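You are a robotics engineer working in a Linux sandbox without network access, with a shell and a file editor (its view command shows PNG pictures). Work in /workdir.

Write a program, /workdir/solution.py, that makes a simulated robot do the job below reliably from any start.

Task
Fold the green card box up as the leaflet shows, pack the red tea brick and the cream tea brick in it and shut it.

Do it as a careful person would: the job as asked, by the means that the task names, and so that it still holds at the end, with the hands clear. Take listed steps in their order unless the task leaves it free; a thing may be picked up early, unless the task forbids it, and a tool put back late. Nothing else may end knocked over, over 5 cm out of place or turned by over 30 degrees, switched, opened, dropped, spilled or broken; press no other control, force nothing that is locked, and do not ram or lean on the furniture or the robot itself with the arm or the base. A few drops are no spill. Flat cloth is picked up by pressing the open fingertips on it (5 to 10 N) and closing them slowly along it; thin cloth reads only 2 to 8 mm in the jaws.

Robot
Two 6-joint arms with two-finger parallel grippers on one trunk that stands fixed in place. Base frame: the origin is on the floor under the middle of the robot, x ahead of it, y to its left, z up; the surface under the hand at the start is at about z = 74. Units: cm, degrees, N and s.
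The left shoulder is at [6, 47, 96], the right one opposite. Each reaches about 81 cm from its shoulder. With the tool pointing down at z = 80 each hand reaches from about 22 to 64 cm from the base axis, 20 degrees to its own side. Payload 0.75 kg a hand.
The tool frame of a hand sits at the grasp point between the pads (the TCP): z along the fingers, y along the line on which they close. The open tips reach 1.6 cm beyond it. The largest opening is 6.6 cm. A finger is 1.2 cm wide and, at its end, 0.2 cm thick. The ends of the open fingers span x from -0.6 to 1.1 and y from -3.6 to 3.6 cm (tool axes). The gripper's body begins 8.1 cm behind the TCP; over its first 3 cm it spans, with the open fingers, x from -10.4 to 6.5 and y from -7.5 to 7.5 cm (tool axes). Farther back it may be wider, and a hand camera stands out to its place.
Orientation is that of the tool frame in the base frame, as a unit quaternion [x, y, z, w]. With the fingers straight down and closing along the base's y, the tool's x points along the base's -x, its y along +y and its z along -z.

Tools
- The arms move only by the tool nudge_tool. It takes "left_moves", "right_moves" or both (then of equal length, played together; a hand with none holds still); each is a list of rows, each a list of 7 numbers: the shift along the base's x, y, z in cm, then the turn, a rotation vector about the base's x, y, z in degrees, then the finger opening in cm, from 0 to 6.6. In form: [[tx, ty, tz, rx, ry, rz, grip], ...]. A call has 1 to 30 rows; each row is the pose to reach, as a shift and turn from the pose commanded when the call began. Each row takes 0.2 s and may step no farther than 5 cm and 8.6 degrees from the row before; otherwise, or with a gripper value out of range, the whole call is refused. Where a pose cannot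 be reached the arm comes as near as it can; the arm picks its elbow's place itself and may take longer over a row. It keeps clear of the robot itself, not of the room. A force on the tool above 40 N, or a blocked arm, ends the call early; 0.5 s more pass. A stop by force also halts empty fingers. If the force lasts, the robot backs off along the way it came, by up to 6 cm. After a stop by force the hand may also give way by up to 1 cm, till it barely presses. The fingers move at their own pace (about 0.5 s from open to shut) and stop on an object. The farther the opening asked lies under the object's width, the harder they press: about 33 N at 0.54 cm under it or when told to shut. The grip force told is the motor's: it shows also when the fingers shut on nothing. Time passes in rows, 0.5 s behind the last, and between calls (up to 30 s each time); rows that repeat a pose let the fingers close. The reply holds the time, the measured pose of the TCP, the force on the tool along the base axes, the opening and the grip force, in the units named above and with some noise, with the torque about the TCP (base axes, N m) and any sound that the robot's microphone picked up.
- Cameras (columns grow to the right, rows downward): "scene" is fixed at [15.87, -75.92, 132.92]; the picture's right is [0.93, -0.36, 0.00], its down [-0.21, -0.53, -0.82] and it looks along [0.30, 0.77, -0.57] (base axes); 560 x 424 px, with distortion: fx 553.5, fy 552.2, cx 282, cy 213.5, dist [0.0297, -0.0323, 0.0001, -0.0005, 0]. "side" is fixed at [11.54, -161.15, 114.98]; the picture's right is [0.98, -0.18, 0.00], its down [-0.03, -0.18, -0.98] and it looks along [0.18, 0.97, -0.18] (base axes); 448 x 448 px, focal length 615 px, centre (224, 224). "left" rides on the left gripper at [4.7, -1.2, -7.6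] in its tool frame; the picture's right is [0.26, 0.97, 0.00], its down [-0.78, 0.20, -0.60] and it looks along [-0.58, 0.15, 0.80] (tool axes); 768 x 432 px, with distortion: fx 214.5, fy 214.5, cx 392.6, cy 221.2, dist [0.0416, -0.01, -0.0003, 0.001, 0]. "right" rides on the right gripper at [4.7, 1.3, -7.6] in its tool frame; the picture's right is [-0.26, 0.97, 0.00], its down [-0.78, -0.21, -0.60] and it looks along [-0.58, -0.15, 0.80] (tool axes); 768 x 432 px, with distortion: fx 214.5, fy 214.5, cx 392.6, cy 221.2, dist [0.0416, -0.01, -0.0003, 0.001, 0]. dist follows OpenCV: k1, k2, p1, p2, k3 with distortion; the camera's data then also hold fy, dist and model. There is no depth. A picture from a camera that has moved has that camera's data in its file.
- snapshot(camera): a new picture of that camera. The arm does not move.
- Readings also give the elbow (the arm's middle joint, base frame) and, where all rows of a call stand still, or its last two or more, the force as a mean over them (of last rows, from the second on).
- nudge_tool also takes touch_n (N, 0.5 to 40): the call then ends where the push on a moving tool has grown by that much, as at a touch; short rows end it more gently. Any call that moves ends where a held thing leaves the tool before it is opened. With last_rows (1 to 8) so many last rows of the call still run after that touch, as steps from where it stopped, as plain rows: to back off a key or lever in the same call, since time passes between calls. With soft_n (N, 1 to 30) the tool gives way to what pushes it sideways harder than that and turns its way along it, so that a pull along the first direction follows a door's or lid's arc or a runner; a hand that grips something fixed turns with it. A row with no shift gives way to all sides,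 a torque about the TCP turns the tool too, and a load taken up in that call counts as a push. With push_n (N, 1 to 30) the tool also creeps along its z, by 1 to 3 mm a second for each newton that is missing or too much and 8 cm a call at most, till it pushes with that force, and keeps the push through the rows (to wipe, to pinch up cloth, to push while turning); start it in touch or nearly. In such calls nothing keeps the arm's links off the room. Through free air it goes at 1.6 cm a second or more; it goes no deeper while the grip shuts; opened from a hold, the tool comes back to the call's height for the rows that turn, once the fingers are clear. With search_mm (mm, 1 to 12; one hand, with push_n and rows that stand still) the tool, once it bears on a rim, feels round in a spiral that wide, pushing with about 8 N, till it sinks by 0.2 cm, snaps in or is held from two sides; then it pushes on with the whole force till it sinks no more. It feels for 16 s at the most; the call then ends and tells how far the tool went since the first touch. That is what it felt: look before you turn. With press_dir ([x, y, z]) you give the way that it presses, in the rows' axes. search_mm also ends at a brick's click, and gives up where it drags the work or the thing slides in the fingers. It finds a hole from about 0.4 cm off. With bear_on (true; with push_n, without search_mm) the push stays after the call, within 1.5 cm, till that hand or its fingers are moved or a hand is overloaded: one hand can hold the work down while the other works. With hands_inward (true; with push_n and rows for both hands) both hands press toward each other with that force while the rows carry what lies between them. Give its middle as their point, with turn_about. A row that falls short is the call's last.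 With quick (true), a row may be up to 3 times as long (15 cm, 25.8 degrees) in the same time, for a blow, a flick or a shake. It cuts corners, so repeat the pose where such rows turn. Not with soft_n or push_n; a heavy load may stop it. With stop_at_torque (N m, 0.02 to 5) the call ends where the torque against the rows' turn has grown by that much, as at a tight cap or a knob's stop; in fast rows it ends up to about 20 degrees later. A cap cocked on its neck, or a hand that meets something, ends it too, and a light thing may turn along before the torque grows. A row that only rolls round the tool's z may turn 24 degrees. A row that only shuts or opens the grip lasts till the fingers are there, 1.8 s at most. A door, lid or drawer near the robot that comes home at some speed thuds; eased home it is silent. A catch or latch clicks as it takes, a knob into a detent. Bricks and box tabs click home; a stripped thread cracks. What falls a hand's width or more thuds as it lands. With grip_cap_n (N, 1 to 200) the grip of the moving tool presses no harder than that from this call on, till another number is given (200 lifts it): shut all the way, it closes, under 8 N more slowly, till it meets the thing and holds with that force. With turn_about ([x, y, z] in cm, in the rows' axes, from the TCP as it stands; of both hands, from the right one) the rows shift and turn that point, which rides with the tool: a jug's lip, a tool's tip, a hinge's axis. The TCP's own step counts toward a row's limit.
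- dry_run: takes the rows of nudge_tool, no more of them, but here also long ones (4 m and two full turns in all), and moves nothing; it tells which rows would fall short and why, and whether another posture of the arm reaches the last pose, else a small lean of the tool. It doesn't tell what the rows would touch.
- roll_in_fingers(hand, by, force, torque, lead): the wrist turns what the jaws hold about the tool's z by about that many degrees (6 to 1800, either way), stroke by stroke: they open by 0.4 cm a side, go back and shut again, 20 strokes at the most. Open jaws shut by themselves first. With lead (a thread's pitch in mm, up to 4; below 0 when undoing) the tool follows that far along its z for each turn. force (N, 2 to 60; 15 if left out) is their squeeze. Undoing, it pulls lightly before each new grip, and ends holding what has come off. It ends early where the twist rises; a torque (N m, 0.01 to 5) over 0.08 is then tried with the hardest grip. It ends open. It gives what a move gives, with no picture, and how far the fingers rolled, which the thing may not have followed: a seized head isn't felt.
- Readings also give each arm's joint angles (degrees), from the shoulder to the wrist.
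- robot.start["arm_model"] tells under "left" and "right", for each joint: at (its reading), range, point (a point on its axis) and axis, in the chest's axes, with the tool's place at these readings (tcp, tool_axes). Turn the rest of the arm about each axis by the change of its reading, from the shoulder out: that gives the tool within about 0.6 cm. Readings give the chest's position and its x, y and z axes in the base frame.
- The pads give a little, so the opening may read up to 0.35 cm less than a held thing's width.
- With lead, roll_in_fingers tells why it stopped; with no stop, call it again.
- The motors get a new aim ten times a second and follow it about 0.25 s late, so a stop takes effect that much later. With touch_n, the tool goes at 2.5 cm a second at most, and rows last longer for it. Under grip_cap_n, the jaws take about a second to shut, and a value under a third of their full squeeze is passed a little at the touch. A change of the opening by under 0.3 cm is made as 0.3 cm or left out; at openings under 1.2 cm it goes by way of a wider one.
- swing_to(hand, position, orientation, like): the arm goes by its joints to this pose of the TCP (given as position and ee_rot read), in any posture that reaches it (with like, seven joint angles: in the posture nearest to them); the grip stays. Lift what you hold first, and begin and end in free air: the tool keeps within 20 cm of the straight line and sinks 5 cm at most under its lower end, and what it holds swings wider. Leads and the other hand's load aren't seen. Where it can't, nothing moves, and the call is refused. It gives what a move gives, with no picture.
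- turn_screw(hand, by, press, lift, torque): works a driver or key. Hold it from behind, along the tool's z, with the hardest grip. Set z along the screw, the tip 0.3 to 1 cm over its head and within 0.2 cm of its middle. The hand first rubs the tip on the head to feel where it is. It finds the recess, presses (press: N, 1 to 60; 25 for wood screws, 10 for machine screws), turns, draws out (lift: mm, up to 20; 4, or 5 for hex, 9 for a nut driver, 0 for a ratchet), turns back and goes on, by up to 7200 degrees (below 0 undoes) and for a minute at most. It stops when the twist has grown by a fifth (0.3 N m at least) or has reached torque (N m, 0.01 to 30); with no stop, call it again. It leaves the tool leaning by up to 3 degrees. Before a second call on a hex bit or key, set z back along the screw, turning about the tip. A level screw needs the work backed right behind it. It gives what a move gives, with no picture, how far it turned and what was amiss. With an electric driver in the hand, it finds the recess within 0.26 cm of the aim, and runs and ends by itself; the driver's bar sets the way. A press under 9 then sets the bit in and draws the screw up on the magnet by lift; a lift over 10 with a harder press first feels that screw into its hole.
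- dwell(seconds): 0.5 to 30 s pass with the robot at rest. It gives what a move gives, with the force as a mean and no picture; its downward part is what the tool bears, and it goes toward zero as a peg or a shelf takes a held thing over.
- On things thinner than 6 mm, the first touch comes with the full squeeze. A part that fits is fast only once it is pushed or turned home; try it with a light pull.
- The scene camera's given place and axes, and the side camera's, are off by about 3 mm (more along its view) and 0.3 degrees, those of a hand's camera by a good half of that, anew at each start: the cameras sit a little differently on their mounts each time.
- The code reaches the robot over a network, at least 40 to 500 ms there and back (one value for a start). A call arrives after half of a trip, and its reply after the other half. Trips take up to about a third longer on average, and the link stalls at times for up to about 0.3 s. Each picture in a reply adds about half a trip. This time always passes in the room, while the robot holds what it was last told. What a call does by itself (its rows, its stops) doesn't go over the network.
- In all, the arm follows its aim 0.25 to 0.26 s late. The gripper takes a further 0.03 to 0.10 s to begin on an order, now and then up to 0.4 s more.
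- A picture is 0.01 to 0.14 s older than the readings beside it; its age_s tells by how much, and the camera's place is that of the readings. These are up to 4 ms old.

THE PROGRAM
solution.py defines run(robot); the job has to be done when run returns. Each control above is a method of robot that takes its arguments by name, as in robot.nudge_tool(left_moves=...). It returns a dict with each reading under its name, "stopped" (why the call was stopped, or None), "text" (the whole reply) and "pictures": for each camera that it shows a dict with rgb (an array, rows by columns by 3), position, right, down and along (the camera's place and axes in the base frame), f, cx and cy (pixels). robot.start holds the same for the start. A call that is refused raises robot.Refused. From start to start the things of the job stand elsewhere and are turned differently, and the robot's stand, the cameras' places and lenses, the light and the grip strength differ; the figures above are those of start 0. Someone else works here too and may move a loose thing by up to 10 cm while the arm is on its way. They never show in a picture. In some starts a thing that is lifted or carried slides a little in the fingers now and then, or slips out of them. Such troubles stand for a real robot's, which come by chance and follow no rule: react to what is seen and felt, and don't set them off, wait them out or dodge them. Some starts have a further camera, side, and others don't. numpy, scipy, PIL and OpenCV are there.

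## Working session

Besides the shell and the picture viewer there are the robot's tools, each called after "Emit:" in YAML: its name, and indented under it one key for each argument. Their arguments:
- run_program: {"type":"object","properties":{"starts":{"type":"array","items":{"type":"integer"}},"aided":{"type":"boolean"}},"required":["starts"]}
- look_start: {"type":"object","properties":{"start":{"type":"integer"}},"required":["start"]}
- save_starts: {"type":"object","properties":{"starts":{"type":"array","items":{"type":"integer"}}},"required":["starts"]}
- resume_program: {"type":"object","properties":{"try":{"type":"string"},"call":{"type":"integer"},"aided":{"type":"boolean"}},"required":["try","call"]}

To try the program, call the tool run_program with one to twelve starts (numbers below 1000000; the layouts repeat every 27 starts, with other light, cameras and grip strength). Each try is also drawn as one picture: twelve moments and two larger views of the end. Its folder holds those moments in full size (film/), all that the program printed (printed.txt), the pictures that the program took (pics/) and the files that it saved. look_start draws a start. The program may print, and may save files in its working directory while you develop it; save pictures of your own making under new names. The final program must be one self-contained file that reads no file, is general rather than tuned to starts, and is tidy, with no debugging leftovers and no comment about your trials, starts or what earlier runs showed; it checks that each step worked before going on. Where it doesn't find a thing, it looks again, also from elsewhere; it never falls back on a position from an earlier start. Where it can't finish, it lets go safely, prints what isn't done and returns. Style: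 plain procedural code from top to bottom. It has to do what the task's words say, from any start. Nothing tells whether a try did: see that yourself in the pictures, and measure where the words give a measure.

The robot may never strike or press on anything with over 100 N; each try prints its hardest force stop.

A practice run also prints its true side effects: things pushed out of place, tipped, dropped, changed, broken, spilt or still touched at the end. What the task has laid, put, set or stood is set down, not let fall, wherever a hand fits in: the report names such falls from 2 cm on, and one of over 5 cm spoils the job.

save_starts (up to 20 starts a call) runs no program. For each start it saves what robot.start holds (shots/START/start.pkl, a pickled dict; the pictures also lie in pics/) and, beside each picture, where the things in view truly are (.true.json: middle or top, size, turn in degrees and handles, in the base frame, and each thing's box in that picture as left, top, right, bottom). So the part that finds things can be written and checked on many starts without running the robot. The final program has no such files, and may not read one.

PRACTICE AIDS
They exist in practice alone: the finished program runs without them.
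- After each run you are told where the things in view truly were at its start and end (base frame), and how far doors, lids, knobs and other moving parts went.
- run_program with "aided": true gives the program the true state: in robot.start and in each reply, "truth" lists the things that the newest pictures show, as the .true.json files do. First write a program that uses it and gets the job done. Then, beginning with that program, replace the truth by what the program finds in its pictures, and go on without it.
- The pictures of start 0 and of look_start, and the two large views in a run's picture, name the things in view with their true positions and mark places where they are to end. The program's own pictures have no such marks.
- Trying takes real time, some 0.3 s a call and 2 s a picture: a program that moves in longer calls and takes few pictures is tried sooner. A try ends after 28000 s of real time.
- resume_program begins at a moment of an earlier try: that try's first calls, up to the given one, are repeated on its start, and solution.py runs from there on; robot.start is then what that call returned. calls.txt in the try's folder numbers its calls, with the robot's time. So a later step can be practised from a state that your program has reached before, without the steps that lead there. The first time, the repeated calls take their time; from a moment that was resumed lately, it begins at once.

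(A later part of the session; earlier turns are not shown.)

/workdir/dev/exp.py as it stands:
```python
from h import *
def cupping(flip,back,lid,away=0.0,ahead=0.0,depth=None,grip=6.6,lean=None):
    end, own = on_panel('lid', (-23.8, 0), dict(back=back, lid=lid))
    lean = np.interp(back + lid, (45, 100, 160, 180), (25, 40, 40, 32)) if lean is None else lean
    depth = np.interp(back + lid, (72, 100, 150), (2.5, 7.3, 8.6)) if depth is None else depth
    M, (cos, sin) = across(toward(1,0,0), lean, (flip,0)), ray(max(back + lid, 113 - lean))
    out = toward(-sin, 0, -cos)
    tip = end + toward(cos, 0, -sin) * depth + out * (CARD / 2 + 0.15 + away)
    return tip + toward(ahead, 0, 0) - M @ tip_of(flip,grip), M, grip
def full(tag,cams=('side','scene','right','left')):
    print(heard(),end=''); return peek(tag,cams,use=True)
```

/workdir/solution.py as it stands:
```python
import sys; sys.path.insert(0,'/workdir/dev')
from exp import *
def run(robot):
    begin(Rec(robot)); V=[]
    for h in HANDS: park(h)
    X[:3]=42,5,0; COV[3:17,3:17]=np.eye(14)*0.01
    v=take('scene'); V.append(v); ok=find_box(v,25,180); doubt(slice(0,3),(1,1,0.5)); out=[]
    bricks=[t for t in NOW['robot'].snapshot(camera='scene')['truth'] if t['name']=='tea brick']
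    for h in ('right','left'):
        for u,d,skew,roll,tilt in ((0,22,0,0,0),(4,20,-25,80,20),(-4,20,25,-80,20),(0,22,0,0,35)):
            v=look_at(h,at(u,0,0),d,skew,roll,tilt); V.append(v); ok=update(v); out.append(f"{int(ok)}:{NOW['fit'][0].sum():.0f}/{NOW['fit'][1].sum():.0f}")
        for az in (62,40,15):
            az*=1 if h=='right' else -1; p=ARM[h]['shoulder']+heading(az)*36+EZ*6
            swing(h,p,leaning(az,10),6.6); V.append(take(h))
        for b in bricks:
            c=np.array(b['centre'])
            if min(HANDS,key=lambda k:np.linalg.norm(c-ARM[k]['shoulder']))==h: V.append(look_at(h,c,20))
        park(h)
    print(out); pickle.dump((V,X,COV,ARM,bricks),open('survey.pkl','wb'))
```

View /workdir/v.png

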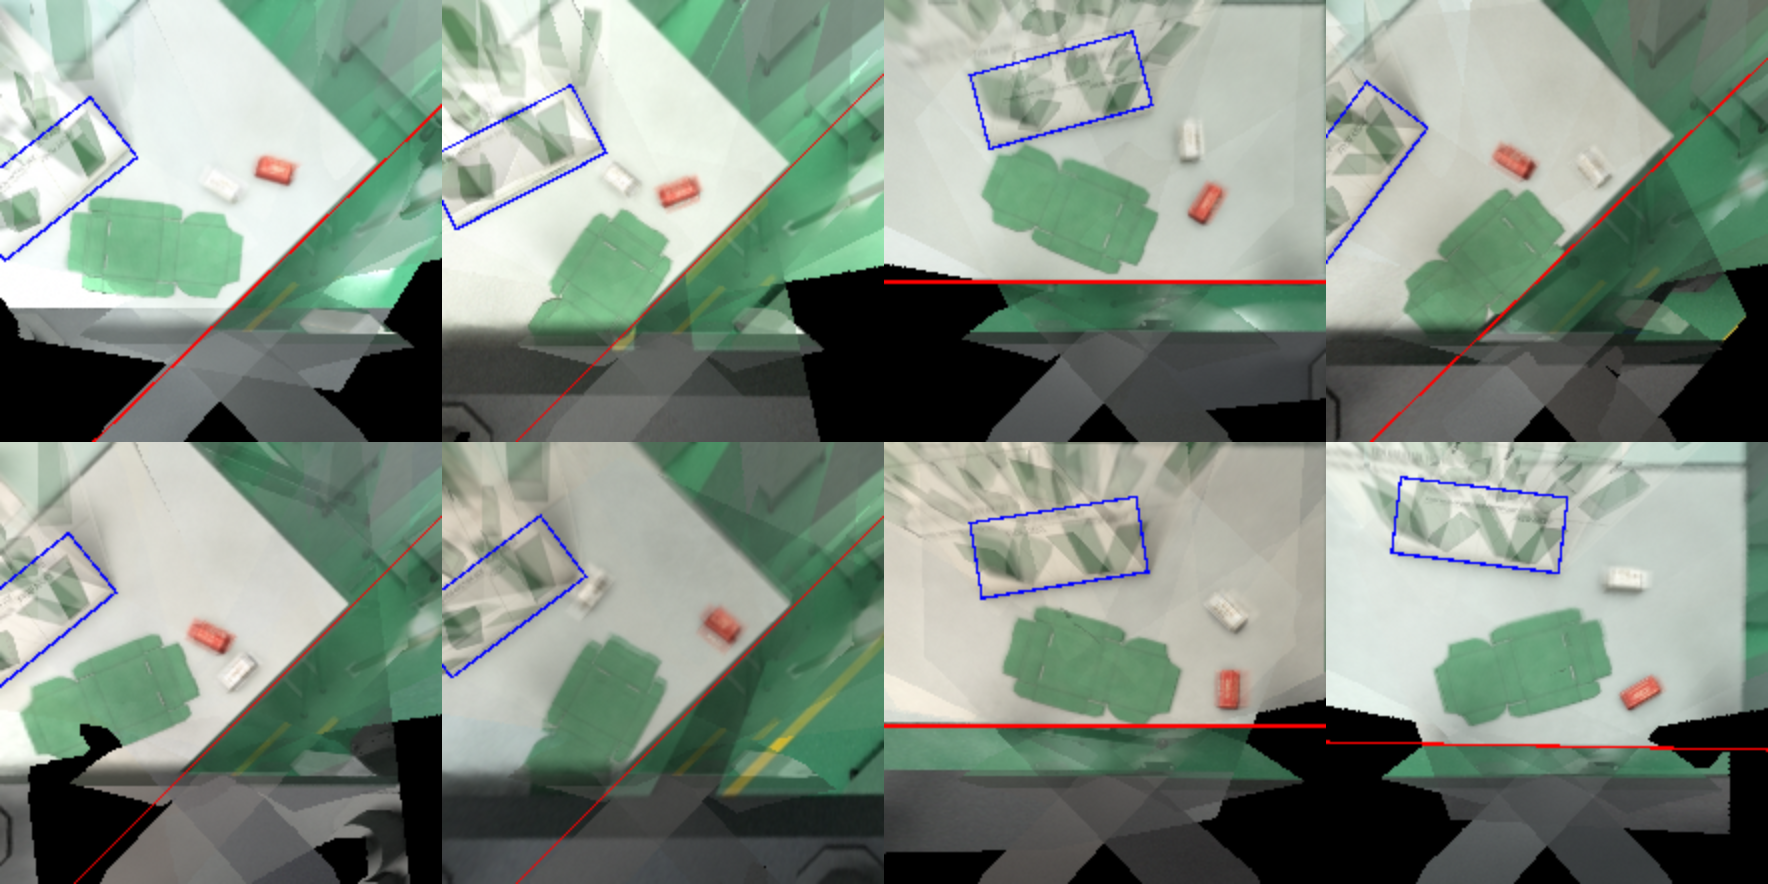

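```bash
cd /workdir && for r in 061 062 068 069 070; do echo "--- $r"; tail -n +3 runs/${r}_start20/solution.py; done; cut -c1-210 runs/062_start20/printed.txt | grep -v "^$" | head -70
```

```text
--- 061
def run(robot):
    restore(robot,60,56); h='left'
    fold_strip(h,'side-',150,80); mark('side-'); rise(h)
    slide(h,'side-',np.array([38,16,-50.])); look(h)
    fold_strip(h,'side+',150,80); mark('side+'); rise(h)
    slide('left','side-',np.array([40,13,-50.])); look('left')
    for name,sec in (('front ear+',10),('back ear+',10),('back ear-',30),('front ear-',20)):
        spare,hand,style,pose=plan_ear(name); print(name,round(spare,1),hand,style)
        if name in ('front ear+','back ear+','front ear-'):
            if name!='front ear+': unpin('right')
            park(hand); pin(other(hand),pose,16); tell(other(hand),'pin')
        fold_ear(hand,name,style,147,sec)
        peek('after',(hand,'scene'),use=True)
        mark(name)
    unpin('left'); park('right'); peek('end',('left','scene'),use=True); mark('ears')
--- 062
def run(robot):
    restore(robot,61,'ears'); h='right'; style=(-1,32)
    slide('left','side-',np.array([42,11,-55.])); look('left')
    way=[on_edge(style,62,-1.2)]+[on_inner_wall(style,a,0) for a in ((45,58,11),(0,70,52))]
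    sp,pose=plan_pin('left',[(-9,2)],way); print(sp); pin('left',pose,18); mark('pinned')
    for k in range(3):
        lift_front(h,style); look(h)
        if X[ANGLE['front']]>15: break
    else: return
    mark('lifted')
    hem(h,style); look(h); mark('hemmed')
    way=[behind_wall(style,a) for a in (9,50,88)]+[rolling(style,75)]
    unpin('left'); pin('left',plan_pin('left',[(-1.5,4),(-3,4)],way)[1],18)
    raise_front(h,style); mark('up')
    roll(h,style); mark('rolled')
    ok=latch(h,style)
    go(h,grip=3.5); go(h,*clamping(style,3.5,0,8));  peek('open',(h,'scene'),use=True); mark('front')
--- 068
def cupping(flip,lid,s=4.0,ahead=0.0,lean=None):
    top,own=on_panel('lid',(-11.01-s,0),dict(back=90,lid=lid)); top=top-own[:,2]*(CARD/2+0.15)
    d=local(top)-[-7.1,0,0]
    lean=np.degrees(np.arctan2(d[2]-2.6,d[0])) if lean is None else lean
    grip=min(d[0]/np.cos(lean*RAD),6.6)
    M=across(toward(1,0,0),lean,(flip,0))
    return top+toward(ahead,0,0)-M@tip_of(flip,grip),M,grip
def run(robot):
    restore(robot,63,'wing-'); st=(-1,32); hand='left'
    fold_strip('left','flap',100,48); fold_strip('left','wing+',163,88); mark('creased')
    hold_front('right',st); mark('held')
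    X[ANGLE['flap']]=70
    lift_lid('left',1); peek('',('left','side','scene'),use=True); mark('lifted')
    if X[ANGLE['back']]<5: X[ANGLE['back']]=26
    raise_back('left'); park('left'); peek('',('left','side','scene'),use=True); mark('raised')
    goal=np.array([46,2,-60.])
    follow('right',[with_box_at(p,clamping,st,0,0,1.2) for p in np.linspace(X[:3],goal,4)[1:]],push=(0,0,0)); X[:3]=goal
    let_go_front('right',st); peek('',('right','scene','side'),use=True); mark('back')
    for k,b in enumerate(((40.4,-22.4,-54),(54.5,-25.3,-113))):
        spare,b,style=plan_carry('right',np.array(b),bed(k))
        carry('right',b,bed(k),style); peek('',('right','scene','side'),use=True)
    mark('packed')
--- 069
def run(robot):
    restore(robot,68,'packed'); hand='left'
    flip=max((1,-1),key=lambda f:room(hand,[cupping(f,b,l) for b,l in ((41,0),(70,8),(90,12),(90,70))]))
    print(flip,[round(room(hand,[cupping(flip,b,l)]),1) for b,l in ((41,0),(70,8),(90,12),(90,70))])
    sp,pose=plan_fence('right'); print(sp); pin('right',pose,10); mark('fence')
    back=X[ANGLE['back']]-4
    p, M, grip = cupping(flip,back, 0, 2.0)
    rise(hand, p[2] + 10); swing(hand, p + EZ * 9, M, grip); go(hand, p)
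    ARM[hand]['spot'] = tip_of(flip,6.6)
    follow(hand, [cupping(flip,back + (92 - back) * f, 12 * f, ahead=0.8 * f) for f in np.linspace(0, 1, 14)])
    full('90',('side','right'))
    follow(hand, [cupping(flip,90, l, ahead=0.5) for l in np.linspace(15, 68, 8)],pace=1.0,push=toward(2,0,-4))
    full('68'); tell(hand)
    go(hand,*cupping(flip,90,68,grip=5.2)); full('cupped'); tell(hand); print(local(fingertip(hand,-flip)),local(fingertip(hand,flip))); mark('cupped')
    R='right'; M=pose[1]; ARM[R]['spot']=TIP
    go(R,push=(0,0,0)); follow(R,[(at(10.5,0,2)-M@TIP,M,0),(at(9.5,0,7.6)-M@TIP,M,0)]); settle(R,0.2); full('beside'); mark('beside')
    for (u,h),f in (((7.6,7.6),1),((6.8,7.2),4),((6.1,6.8),6),((5.6,6.6),8)):
        go(hand,push=toward(2+0.8*f,0,-3),rest=0)
        go(R,at(u,0,h)-M@TIP,push=toward(-f,0,-1),pace=0.5); tell(R); full(f'{u}',('side','right','scene'))
    mark('pushed')
--- 070
def run(robot):
    restore(robot,69,587); hand='left'; R='right'; flip=-1; M=aimed(R)[1]; cams=('side','right','scene')
    full('start',cams)
    for (u,h),lid in (((6.1,6.0),73),((6.1,5.3),78)):
        go(R,at(u,0,h)-M@TIP,push=toward(-5,0,-2),pace=0.5); tell(R)
        go(hand,*cupping(flip,90,lid,grip=5.0),push=toward(5,0,-5)); full(f'{h}',cams)
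    go(hand,push=toward(5,0,-8))
    go(R,at(8,0,6)-M@TIP,push=(0,0,0),pace=0.5); full('off',cams); mark('in')
    follow(R,[(at(10,0,5)-M@TIP,M,0),(at(9.5,0,1)-M@TIP,M,0)]); go(R,at(8.1,0,0.4)-M@TIP,push=(0,0,-10))
    for lid,f in ((85,8),(90,12),(92,20)):
        go(hand,*cupping(flip,90,lid,grip=5.2),push=toward(4,0,-f)); tell(hand); full(f'{lid}',cams)
    mark('shut')
    r=NOW['robot'].dwell(seconds=10)
    go(hand,push=(0,0,0)); shift(hand,toward(-0.5,0,1.5),pace=0.3); full('rel',cams)
    shift(hand,toward(-2,0,8)); full('free',cams); unpin(R); NOW['robot'].dwell(seconds=10); full('end',cams)
#217 look TRUE (41.92,10.92,-54.8) s+=79 fe+=85 be+=87 s-=83 fe-=88 be-=87 
0.8030108017997354
== mark pinned call 221
#227 18 r tcp [13.32 -0.56  5.28] miss [-0.01  0.06  0.04] rot [ 0.1  0.4 -0.2] F [ 6.  5. -2.] g 5.03 3.2 
#228  TRUE (41.99,10.99,-54.5) front=8 top=6 inner=5 back=3 s+=79 fe+=85 be+=87 fe-=88 be-=87 tilt (3, 74.5)
#229 62 r tcp [ 8.49 -0.54  9.51] miss [-0.03  0.09  0.26] rot [0.3 0.4 0.2] F [ 3. -5.  2.] g 4.99 0.8 
#230  TRUE (41.98,10.98,-54.5) front=50 top=9 inner=8 back=5 s+=79 fe+=85 be+=87 s-=83 fe-=88 be-=87 tilt (5, 74.8)
#232 look TRUE (41.99,10.97,-54.6) front=22 s+=79 fe+=85 be+=87 fe-=88 be-=87 
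== mark lifted call 232
#237 (55, 8, 7) TRUE (42.02,10.99,-54.3) front=40 top=15 inner=15 s+=79 fe+=85 be+=87 fe-=88 be-=87 
#239 (55, 14, 12) TRUE (42.02,10.99,-54.3) front=48 top=18 inner=15 s+=79 fe+=85 be+=87 fe-=88 be-=87 
#241 (52, 30, 11) TRUE (42.02,10.98,-54.2) front=53 top=26 inner=15 s+=79 fe+=85 be+=87 s-=83 fe-=88 be-=87 
#243 (40, 58, 11) TRUE (42.02,10.98,-54.2) front=40 top=64 inner=8 s+=79 fe+=85 be+=87 s-=83 fe-=88 be-=87 
#245 (6, 106, 10) TRUE (42.02,10.98,-54.2) front=10 top=105 inner=8 s+=79 fe+=85 be+=87 s-=83 fe-=88 be-=87 
#247 (3, 60, 5) TRUE (41.99,10.91,-54.3) top=60 inner=6 s+=79 fe+=85 be+=87 fe-=88 be-=87 
#249 (0, 64, 14) TRUE (42.09,10.89,-54.5) top=61 inner=13 s+=79 fe+=85 be+=87 fe-=88 be-=87 
#251 (0, 68, 32) TRUE (42.20,10.84,-53.6) top=76 inner=17 s+=79 fe+=85 be+=87 s-=83 fe-=88 be-=87 
#253 (0, 70, 52) TRUE (42.28,10.82,-53.4) top=94 inner=22 s+=79 fe+=85 be+=87 s-=83 fe-=88 be-=87 
#255 (8, 54, 21) TRUE (42.25,10.77,-53.8) front=8 top=66 inner=9 s+=79 fe+=85 be+=87 fe-=88 be-=87 
#258 look TRUE (42.25,10.77,-53.8) front=10 top=56 inner=8 s+=79 fe+=85 be+=87 fe-=88 be-=87 
== mark hemmed call 258
#270 87 r tcp [ 5.45 -0.66  6.32] miss [ 0.26 -0.03 -0.13] rot [ 0.3 -0.3 -0.6] F [ 5. -1. -0.] g 6.59 1.4 
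#271  TRUE (42.30,10.72,-53.8) front=85 top=54 inner=8 s+=79 fe+=91 be+=87 s-=83 fe-=89 be-=87 
== mark up call 272
#274 95 r tcp [ 6.04 -1.16  4.25] miss [ 0.   -0.54 -1.02] rot [-1.  -0.6  0.2] F [ 2. -3.  2.] g 4.33 0.4 
    [ 3.36 -0.55  3.75] [] #275  TRUE (42.28,10.78,-54.2) front=89 top=89 inner=15 s+=89 fe+=95 be+=87 s-=89 fe-=95 be-=87 
#279 115 r tcp [ 6.   -1.27  3.37] miss [ 0.04 -0.64 -0.99] rot [-1.6 -0.3 -0.1] F [ 1. -5.  7.] g 4.1 0.7 
    [ 3.48 -0.66  2.59] [] #280  TRUE (42.06,11.00,-54.2) front=88 top=98 inner=26 s+=90 fe+=90 be+=87 s-=90 fe-=90 be-=87 
#281 130 r tcp [ 5.89 -1.2   3.04] miss [-0.11 -0.57 -0.79] rot [-1.  -0.1  0.1] F [ 2. -5.  6.] g 3.47 1.1 
    [ 3.74 -0.6   1.96] [] #282  TRUE (42.12,10.90,-54.1) front=88 top=98 inner=35 s+=90 fe+=90 be+=87 s-=90 fe-=90 be-=87 
#283 150 r tcp [ 5.94 -1.21  2.71] miss [-0.24 -0.59 -0.71] rot [-0.7  0.2  0.2] F [ 2. -6.  3.] g 2.42 2.8 
    [ 4.45 -0.61  1.29] [] #284  TRUE (42.00,11.06,-54.5) front=88 top=98 inner=54 s+=90 fe+=90 be+=87 s-=90 fe-=90 be-=87 
#285 172 r tcp [ 5.98 -1.06  2.96] miss [-0.61 -0.43 -0.33] rot [-0.4  0.8 -0.1] F [ 1. -7.  3.] g 2.03 31.4 
    [ 4.79 -0.44  1.42] [] #286  TRUE (42.18,11.12,-54.2) front=88 top=97 inner=60 s+=90 fe+=90 be+=87 s-=90 fe-=90 be-=87 tilt (1, 74.3)
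== mark rolled call 286
#288 sq 16 r tcp [ 6.37 -0.77  4.04] miss [-0.3  -0.14 -0.28] rot [-0.1  0.4 -0.1] F [-1.  3. -3.] g 2.03 17.2 
[]#289  TRUE (42.72,10.90,-54.1) front=88 top=96 inner=62 s+=90 fe+=90 be+=87 s-=90 fe-=90 be-=87 tilt (3, 75.1)
#291 stroke r tcp [ 6.49 -0.89  2.38] miss [ 0.42 -0.27 -0.66] rot [-0.5  0.7 -1.2] F [ 4. -4. 17.] g 2.73 15.2 
[]#292  TRUE (42.60,10.50,-53.1) front=91 top=80 inner=82 s+=89 fe+=93 be+=87 s-=89 fe-=93 be-=87 
#296 sq 22 r tcp [ 6.71 -0.81  3.9 ] miss [ 0.04 -0.18 -0.43] rot [-0.1 -0.5  0.4] F [-1.  4.  0.] g 0.86 23.6 
[]#297  TRUE (42.56,11.22,-52.1) front=90 top=82 inner=99 s+=88 fe+=90 be+=87 s-=88 fe-=90 be-=87 tilt (1, 74.3)
#299 stroke r tcp [ 6.55 -0.49  3.61] miss [0.49 0.13 0.56] rot [ 0.2  0.6 -1.6] F [ 1. -4. 24.] g 1.33 21.4 
[]#300  TRUE (42.86,11.24,-51.9) front=91 top=82 inner=98 s+=89 fe+=90 be+=87 s-=89 fe-=90 be-=87 
#305 open TRUE (42.90,11.62,-50.7) front=89 top=83 inner=96 s+=89 fe+=90 be+=87 s-=89 fe-=90 be-=87 
== mark front call 305
```

```bash
cd /workdir && cut -c1-190 runs/069_start20/printed.txt | head -30; cut -c1-190 runs/070_start20/printed.txt | head -40; cut -c1-170 runs/061_start20/printed.txt | head -50
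```

```text
-1 [np.float64(2.5), np.float64(2.7), np.float64(-0.8), np.float64(-1.3)]
0.6838081819199937
== mark fence call 549
[]#554 90 TRUE (46.53,0.91,-57.2) front=89 top=84 inner=95 back=91 lid=8 fe+=90 be+=90 w+=97 s-=89 fe-=90 be-=90 w-=94 
[]#559 68 TRUE (46.56,0.91,-57.1) front=89 top=84 inner=95 back=91 lid=70 flap=63 s+=89 fe+=90 be+=90 w+=97 s-=89 fe-=90 be-=90 w-=94 
#559  l tcp [-6.42  0.4   5.02] miss [-0.12  0.07 -0.27] rot [-0.2  0.3 -0.1] F [-2. -0.  4.] g 6.59 1.2 
[]#564 cupped TRUE (46.52,0.90,-57.5) front=89 top=84 back=87 lid=79 flap=63 s+=89 w+=97 s-=89 
#564  l tcp [-6.45  0.37  4.99] miss [-0.24  0.02 -0.75] rot [-0.4  1.   0. ] F [-0.  1.  1.] g 5.23 1.0 
[-7.38 -0.01  2.  ] [-3.32  0.04  5.29]
== mark cupped call 564
[]#572 beside TRUE (46.52,0.90,-57.5) front=89 top=84 inner=95 back=88 lid=75 flap=63 s+=89 w+=97 s-=89 
== mark beside call 572
#574  r tcp [ 7.91 -0.64  9.12] miss [-0.53 -0.09  0.07] rot [ 0.3 -0.5  0.8] F [1. 3. 0.] g 0.0 26.2 
[]#577 7.6 TRUE (46.56,0.86,-57.3) front=89 top=84 inner=95 back=90 lid=70 flap=63 s+=89 s-=89 
#579  r tcp [ 6.84 -0.93  8.45] miss [-0.81 -0.38 -0.21] rot [-0.6 -0.1  0.7] F [ 1. -6.  0.] g 0.0 26.0 
[]#582 6.8 TRUE (46.48,0.84,-58.1) front=89 top=84 inner=95 back=85 lid=76 flap=73 s+=89 s-=89 
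#584  r tcp [ 6.31 -0.74  8.16] miss [-0.64 -0.2  -0.1 ] rot [-0.  -0.1  0.7] F [4. 3. 2.] g 0.0 25.6 
[]#587 6.1 TRUE (46.56,0.74,-57.9) front=89 top=84 inner=95 back=84 lid=75 flap=105 s+=89 w+=97 s-=89 
#589  r tcp [ 4.71 -1.    7.95] miss [-1.74 -0.45 -0.11] rot [-0.2  0.   1.8] F [ 4. -8.  2.] g 0.0 25.6 
[]#592 5.6 TRUE (46.70,0.46,-57.9) front=89 top=84 inner=95 back=85 lid=66 flap=130 s+=89 be+=89 w+=97 s-=89 
== mark pushed call 592
[]#590 start TRUE (46.56,0.74,-57.9) front=89 top=84 inner=95 back=84 lid=75 flap=106 s+=89 be+=89 w+=97 s-=89 
#591  r tcp [ 6.04 -1.13  6.93] miss [-0.92 -0.58 -0.53] rot [-1.  -0.1  1. ] F [ 3. -5.  2.] g 0.0 25.5 
[]#595 6.0 TRUE (46.62,0.56,-58.1) front=89 top=84 inner=95 back=85 lid=76 flap=117 s+=89 w+=97 s-=89 
#596  r tcp [ 5.83 -0.98  6.62] miss [-1.12 -0.43 -0.14] rot [-0.3 -0.2  1.3] F [3. 1. 2.] g 0.0 26.0 
[]#600 5.3 TRUE (46.72,0.48,-58.2) front=89 top=84 inner=95 back=87 lid=76 flap=121 s+=89 w+=97 s-=89 
[]#605 off TRUE (46.64,0.50,-58.4) front=89 top=84 inner=95 back=86 lid=85 flap=90 s+=89 w+=97 s-=89 
== mark in call 605
#608  l tcp [-6.15  0.21  4.32] miss [-0.28 -0.14 -0.57] rot [-0.5  0.7  0.1] F [-5. -2.  6.] g 5.3 1.0 
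[]#611 85 TRUE (46.38,0.66,-58.1) front=89 top=84 inner=95 back=89 lid=92 flap=88 s+=89 w+=96 s-=89 
#612  l tcp [-5.91  0.38  4.21] miss [-0.07  0.03 -0.41] rot [-0.4  0.3  0.1] F [-3.  0. 10.] g 5.34 2.5 
[]#615 90 TRUE (46.38,0.64,-58.1) front=89 top=84 inner=95 back=89 lid=94 flap=85 s+=90 w+=96 s-=90 
#616  l tcp [-5.95  0.42  4.18] miss [-0.12  0.07 -0.3 ] rot [-0.3  0.3 -0.3] F [ 1.  3. 16.] g 5.38 3.5 
[]#619 92 TRUE (46.38,0.64,-58.1) front=89 top=84 inner=95 back=89 lid=94 flap=85 s+=90 w+=96 s-=90 
== mark shut call 619
[]#625 rel TRUE (46.38,0.64,-58.1) front=89 top=84 inner=95 back=87 lid=95 flap=84 s+=90 w+=96 s-=90 
[]#629 free TRUE (46.38,0.64,-58.1) front=89 top=84 inner=95 back=87 lid=95 flap=84 s+=90 w+=96 s-=90 
[]#635 end TRUE (46.38,0.64,-58.1) front=89 top=84 inner=95 back=87 lid=95 flap=84 s+=90 w+=96 s-=90 
#59 look TRUE (40.12,12.86,-76.7) s-=53 
#64 bend side- rest 53 g 2.07 f 3.4 tips [-0.18 -4.6   0.42] [-0.18 -6.33  1.55] want 150 is 139
#69 look TRUE (40.62,12.80,-76.5) s-=83 
== mark side- call 69
#77 look TRUE (38.24,15.90,-50.0) s-=82 
#80 look TRUE (38.24,15.90,-50.0) s-=82 
#93 prise side+ rest 0 a 1.2 lean -3.2 span 5.36 got (5.23, np.float64(-0.26))->3.51 f 0.1 is 21
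#97 look TRUE (37.76,15.48,-49.9) s+=21 s-=82 
#106 prise side+ rest 21 a 1.9 lean -1.4 span 5.80 got (5.58, np.float64(-0.15))->3.67 f 0.2 is 103
#110 look TRUE (37.74,15.32,-49.9) s+=53 s-=82 
#115 bend side+ rest 53 g 2.03 f 2.9 tips [-0.18  4.94  0.41] [-0.19  6.64  1.51] want 150 is 135
#120 look TRUE (37.36,15.14,-49.7) s+=81 s-=82 
== mark side+ call 120
#128 look TRUE (39.88,13.10,-49.9) s+=80 s-=82 
front ear+ 1.3 left (1, 8)
#133 pin r tcp [14.39 -6.5   1.72] miss [ 0.13 -0.36 -0.29] rot [-0.6 -0.1 -0.4] F [ 1.  1. 17.] g 0.0 24.8 
#140 ear front ear+ got 0.2->0.23 want 147 is 142
#140  l tcp [5.03 6.93 4.61] miss [ 0.48 -0.09  0.29] rot [-0.  -0.6  1.4] F [ 0. -0.  4.] g 0.23 33.1 
#146 after TRUE (39.70,13.08,-49.3) s+=79 fe+=85 s-=82 
== mark front ear+ call 146
back ear+ 1.4 left (-1, 0)
#153 pin r tcp [13.48 -0.99  1.87] miss [-0.11 -0.43 -0.34] rot [-0.8  0.1  0.3] F [-1. -2. 18.] g 0.0 25.1 
#160 ear back ear+ got 0.2->0.2 want 147 is 146
#160  l tcp [-3.91  6.65  4.46] miss [ 0.44 -0.36  0.03] rot [ 0.1 -0.4 -0.7] F [-1. -1.  0.] g 0.2 33.1 
#166 after TRUE (39.66,13.12,-48.8) s+=79 fe+=85 be+=87 s-=82 
== mark back ear+ call 166
back ear- 1.2 left (1, 0)
#173 ear back ear- got 0.2->0.2 want 147 is 146
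#173  l tcp [-4.   -6.45  4.59] miss [0.35 0.31 0.21] rot [-0.3 -0.5  0.5] F [-1.  1.  1.] g 0.2 32.8 
#179 after TRUE (39.66,13.12,-48.8) front=-2 s+=79 fe+=85 be+=87 s-=83 be-=87 
== mark back ear- call 179
front ear- 1.3 right (1, 8)
#188 pin l tcp [-14.78   0.09   2.04] miss [-0.45 -0.03  0.03] rot [-0.2  0.7  0.3] F [-2. -0. 22.] g 0.0 25.7 
#197 ear front ear- got 0.2->0.2 want 147 is 147
#197  r tcp [ 4.32 -6.37  4.91] miss [0.36 0.12 0.48] rot [-0.4 -0.2 -0.3] F [-1.  4. -1.] g 0.2 33.1 
#203 after TRUE (39.80,13.23,-48.1) be+=87 s-=83 fe-=88 be-=87 
== mark front ear- call 203
#209 end TRUE (39.82,13.20,-48.5) s+=79 fe+=85 be+=87 s-=83 fe-=88 be-=87 
== mark ears call 209
```

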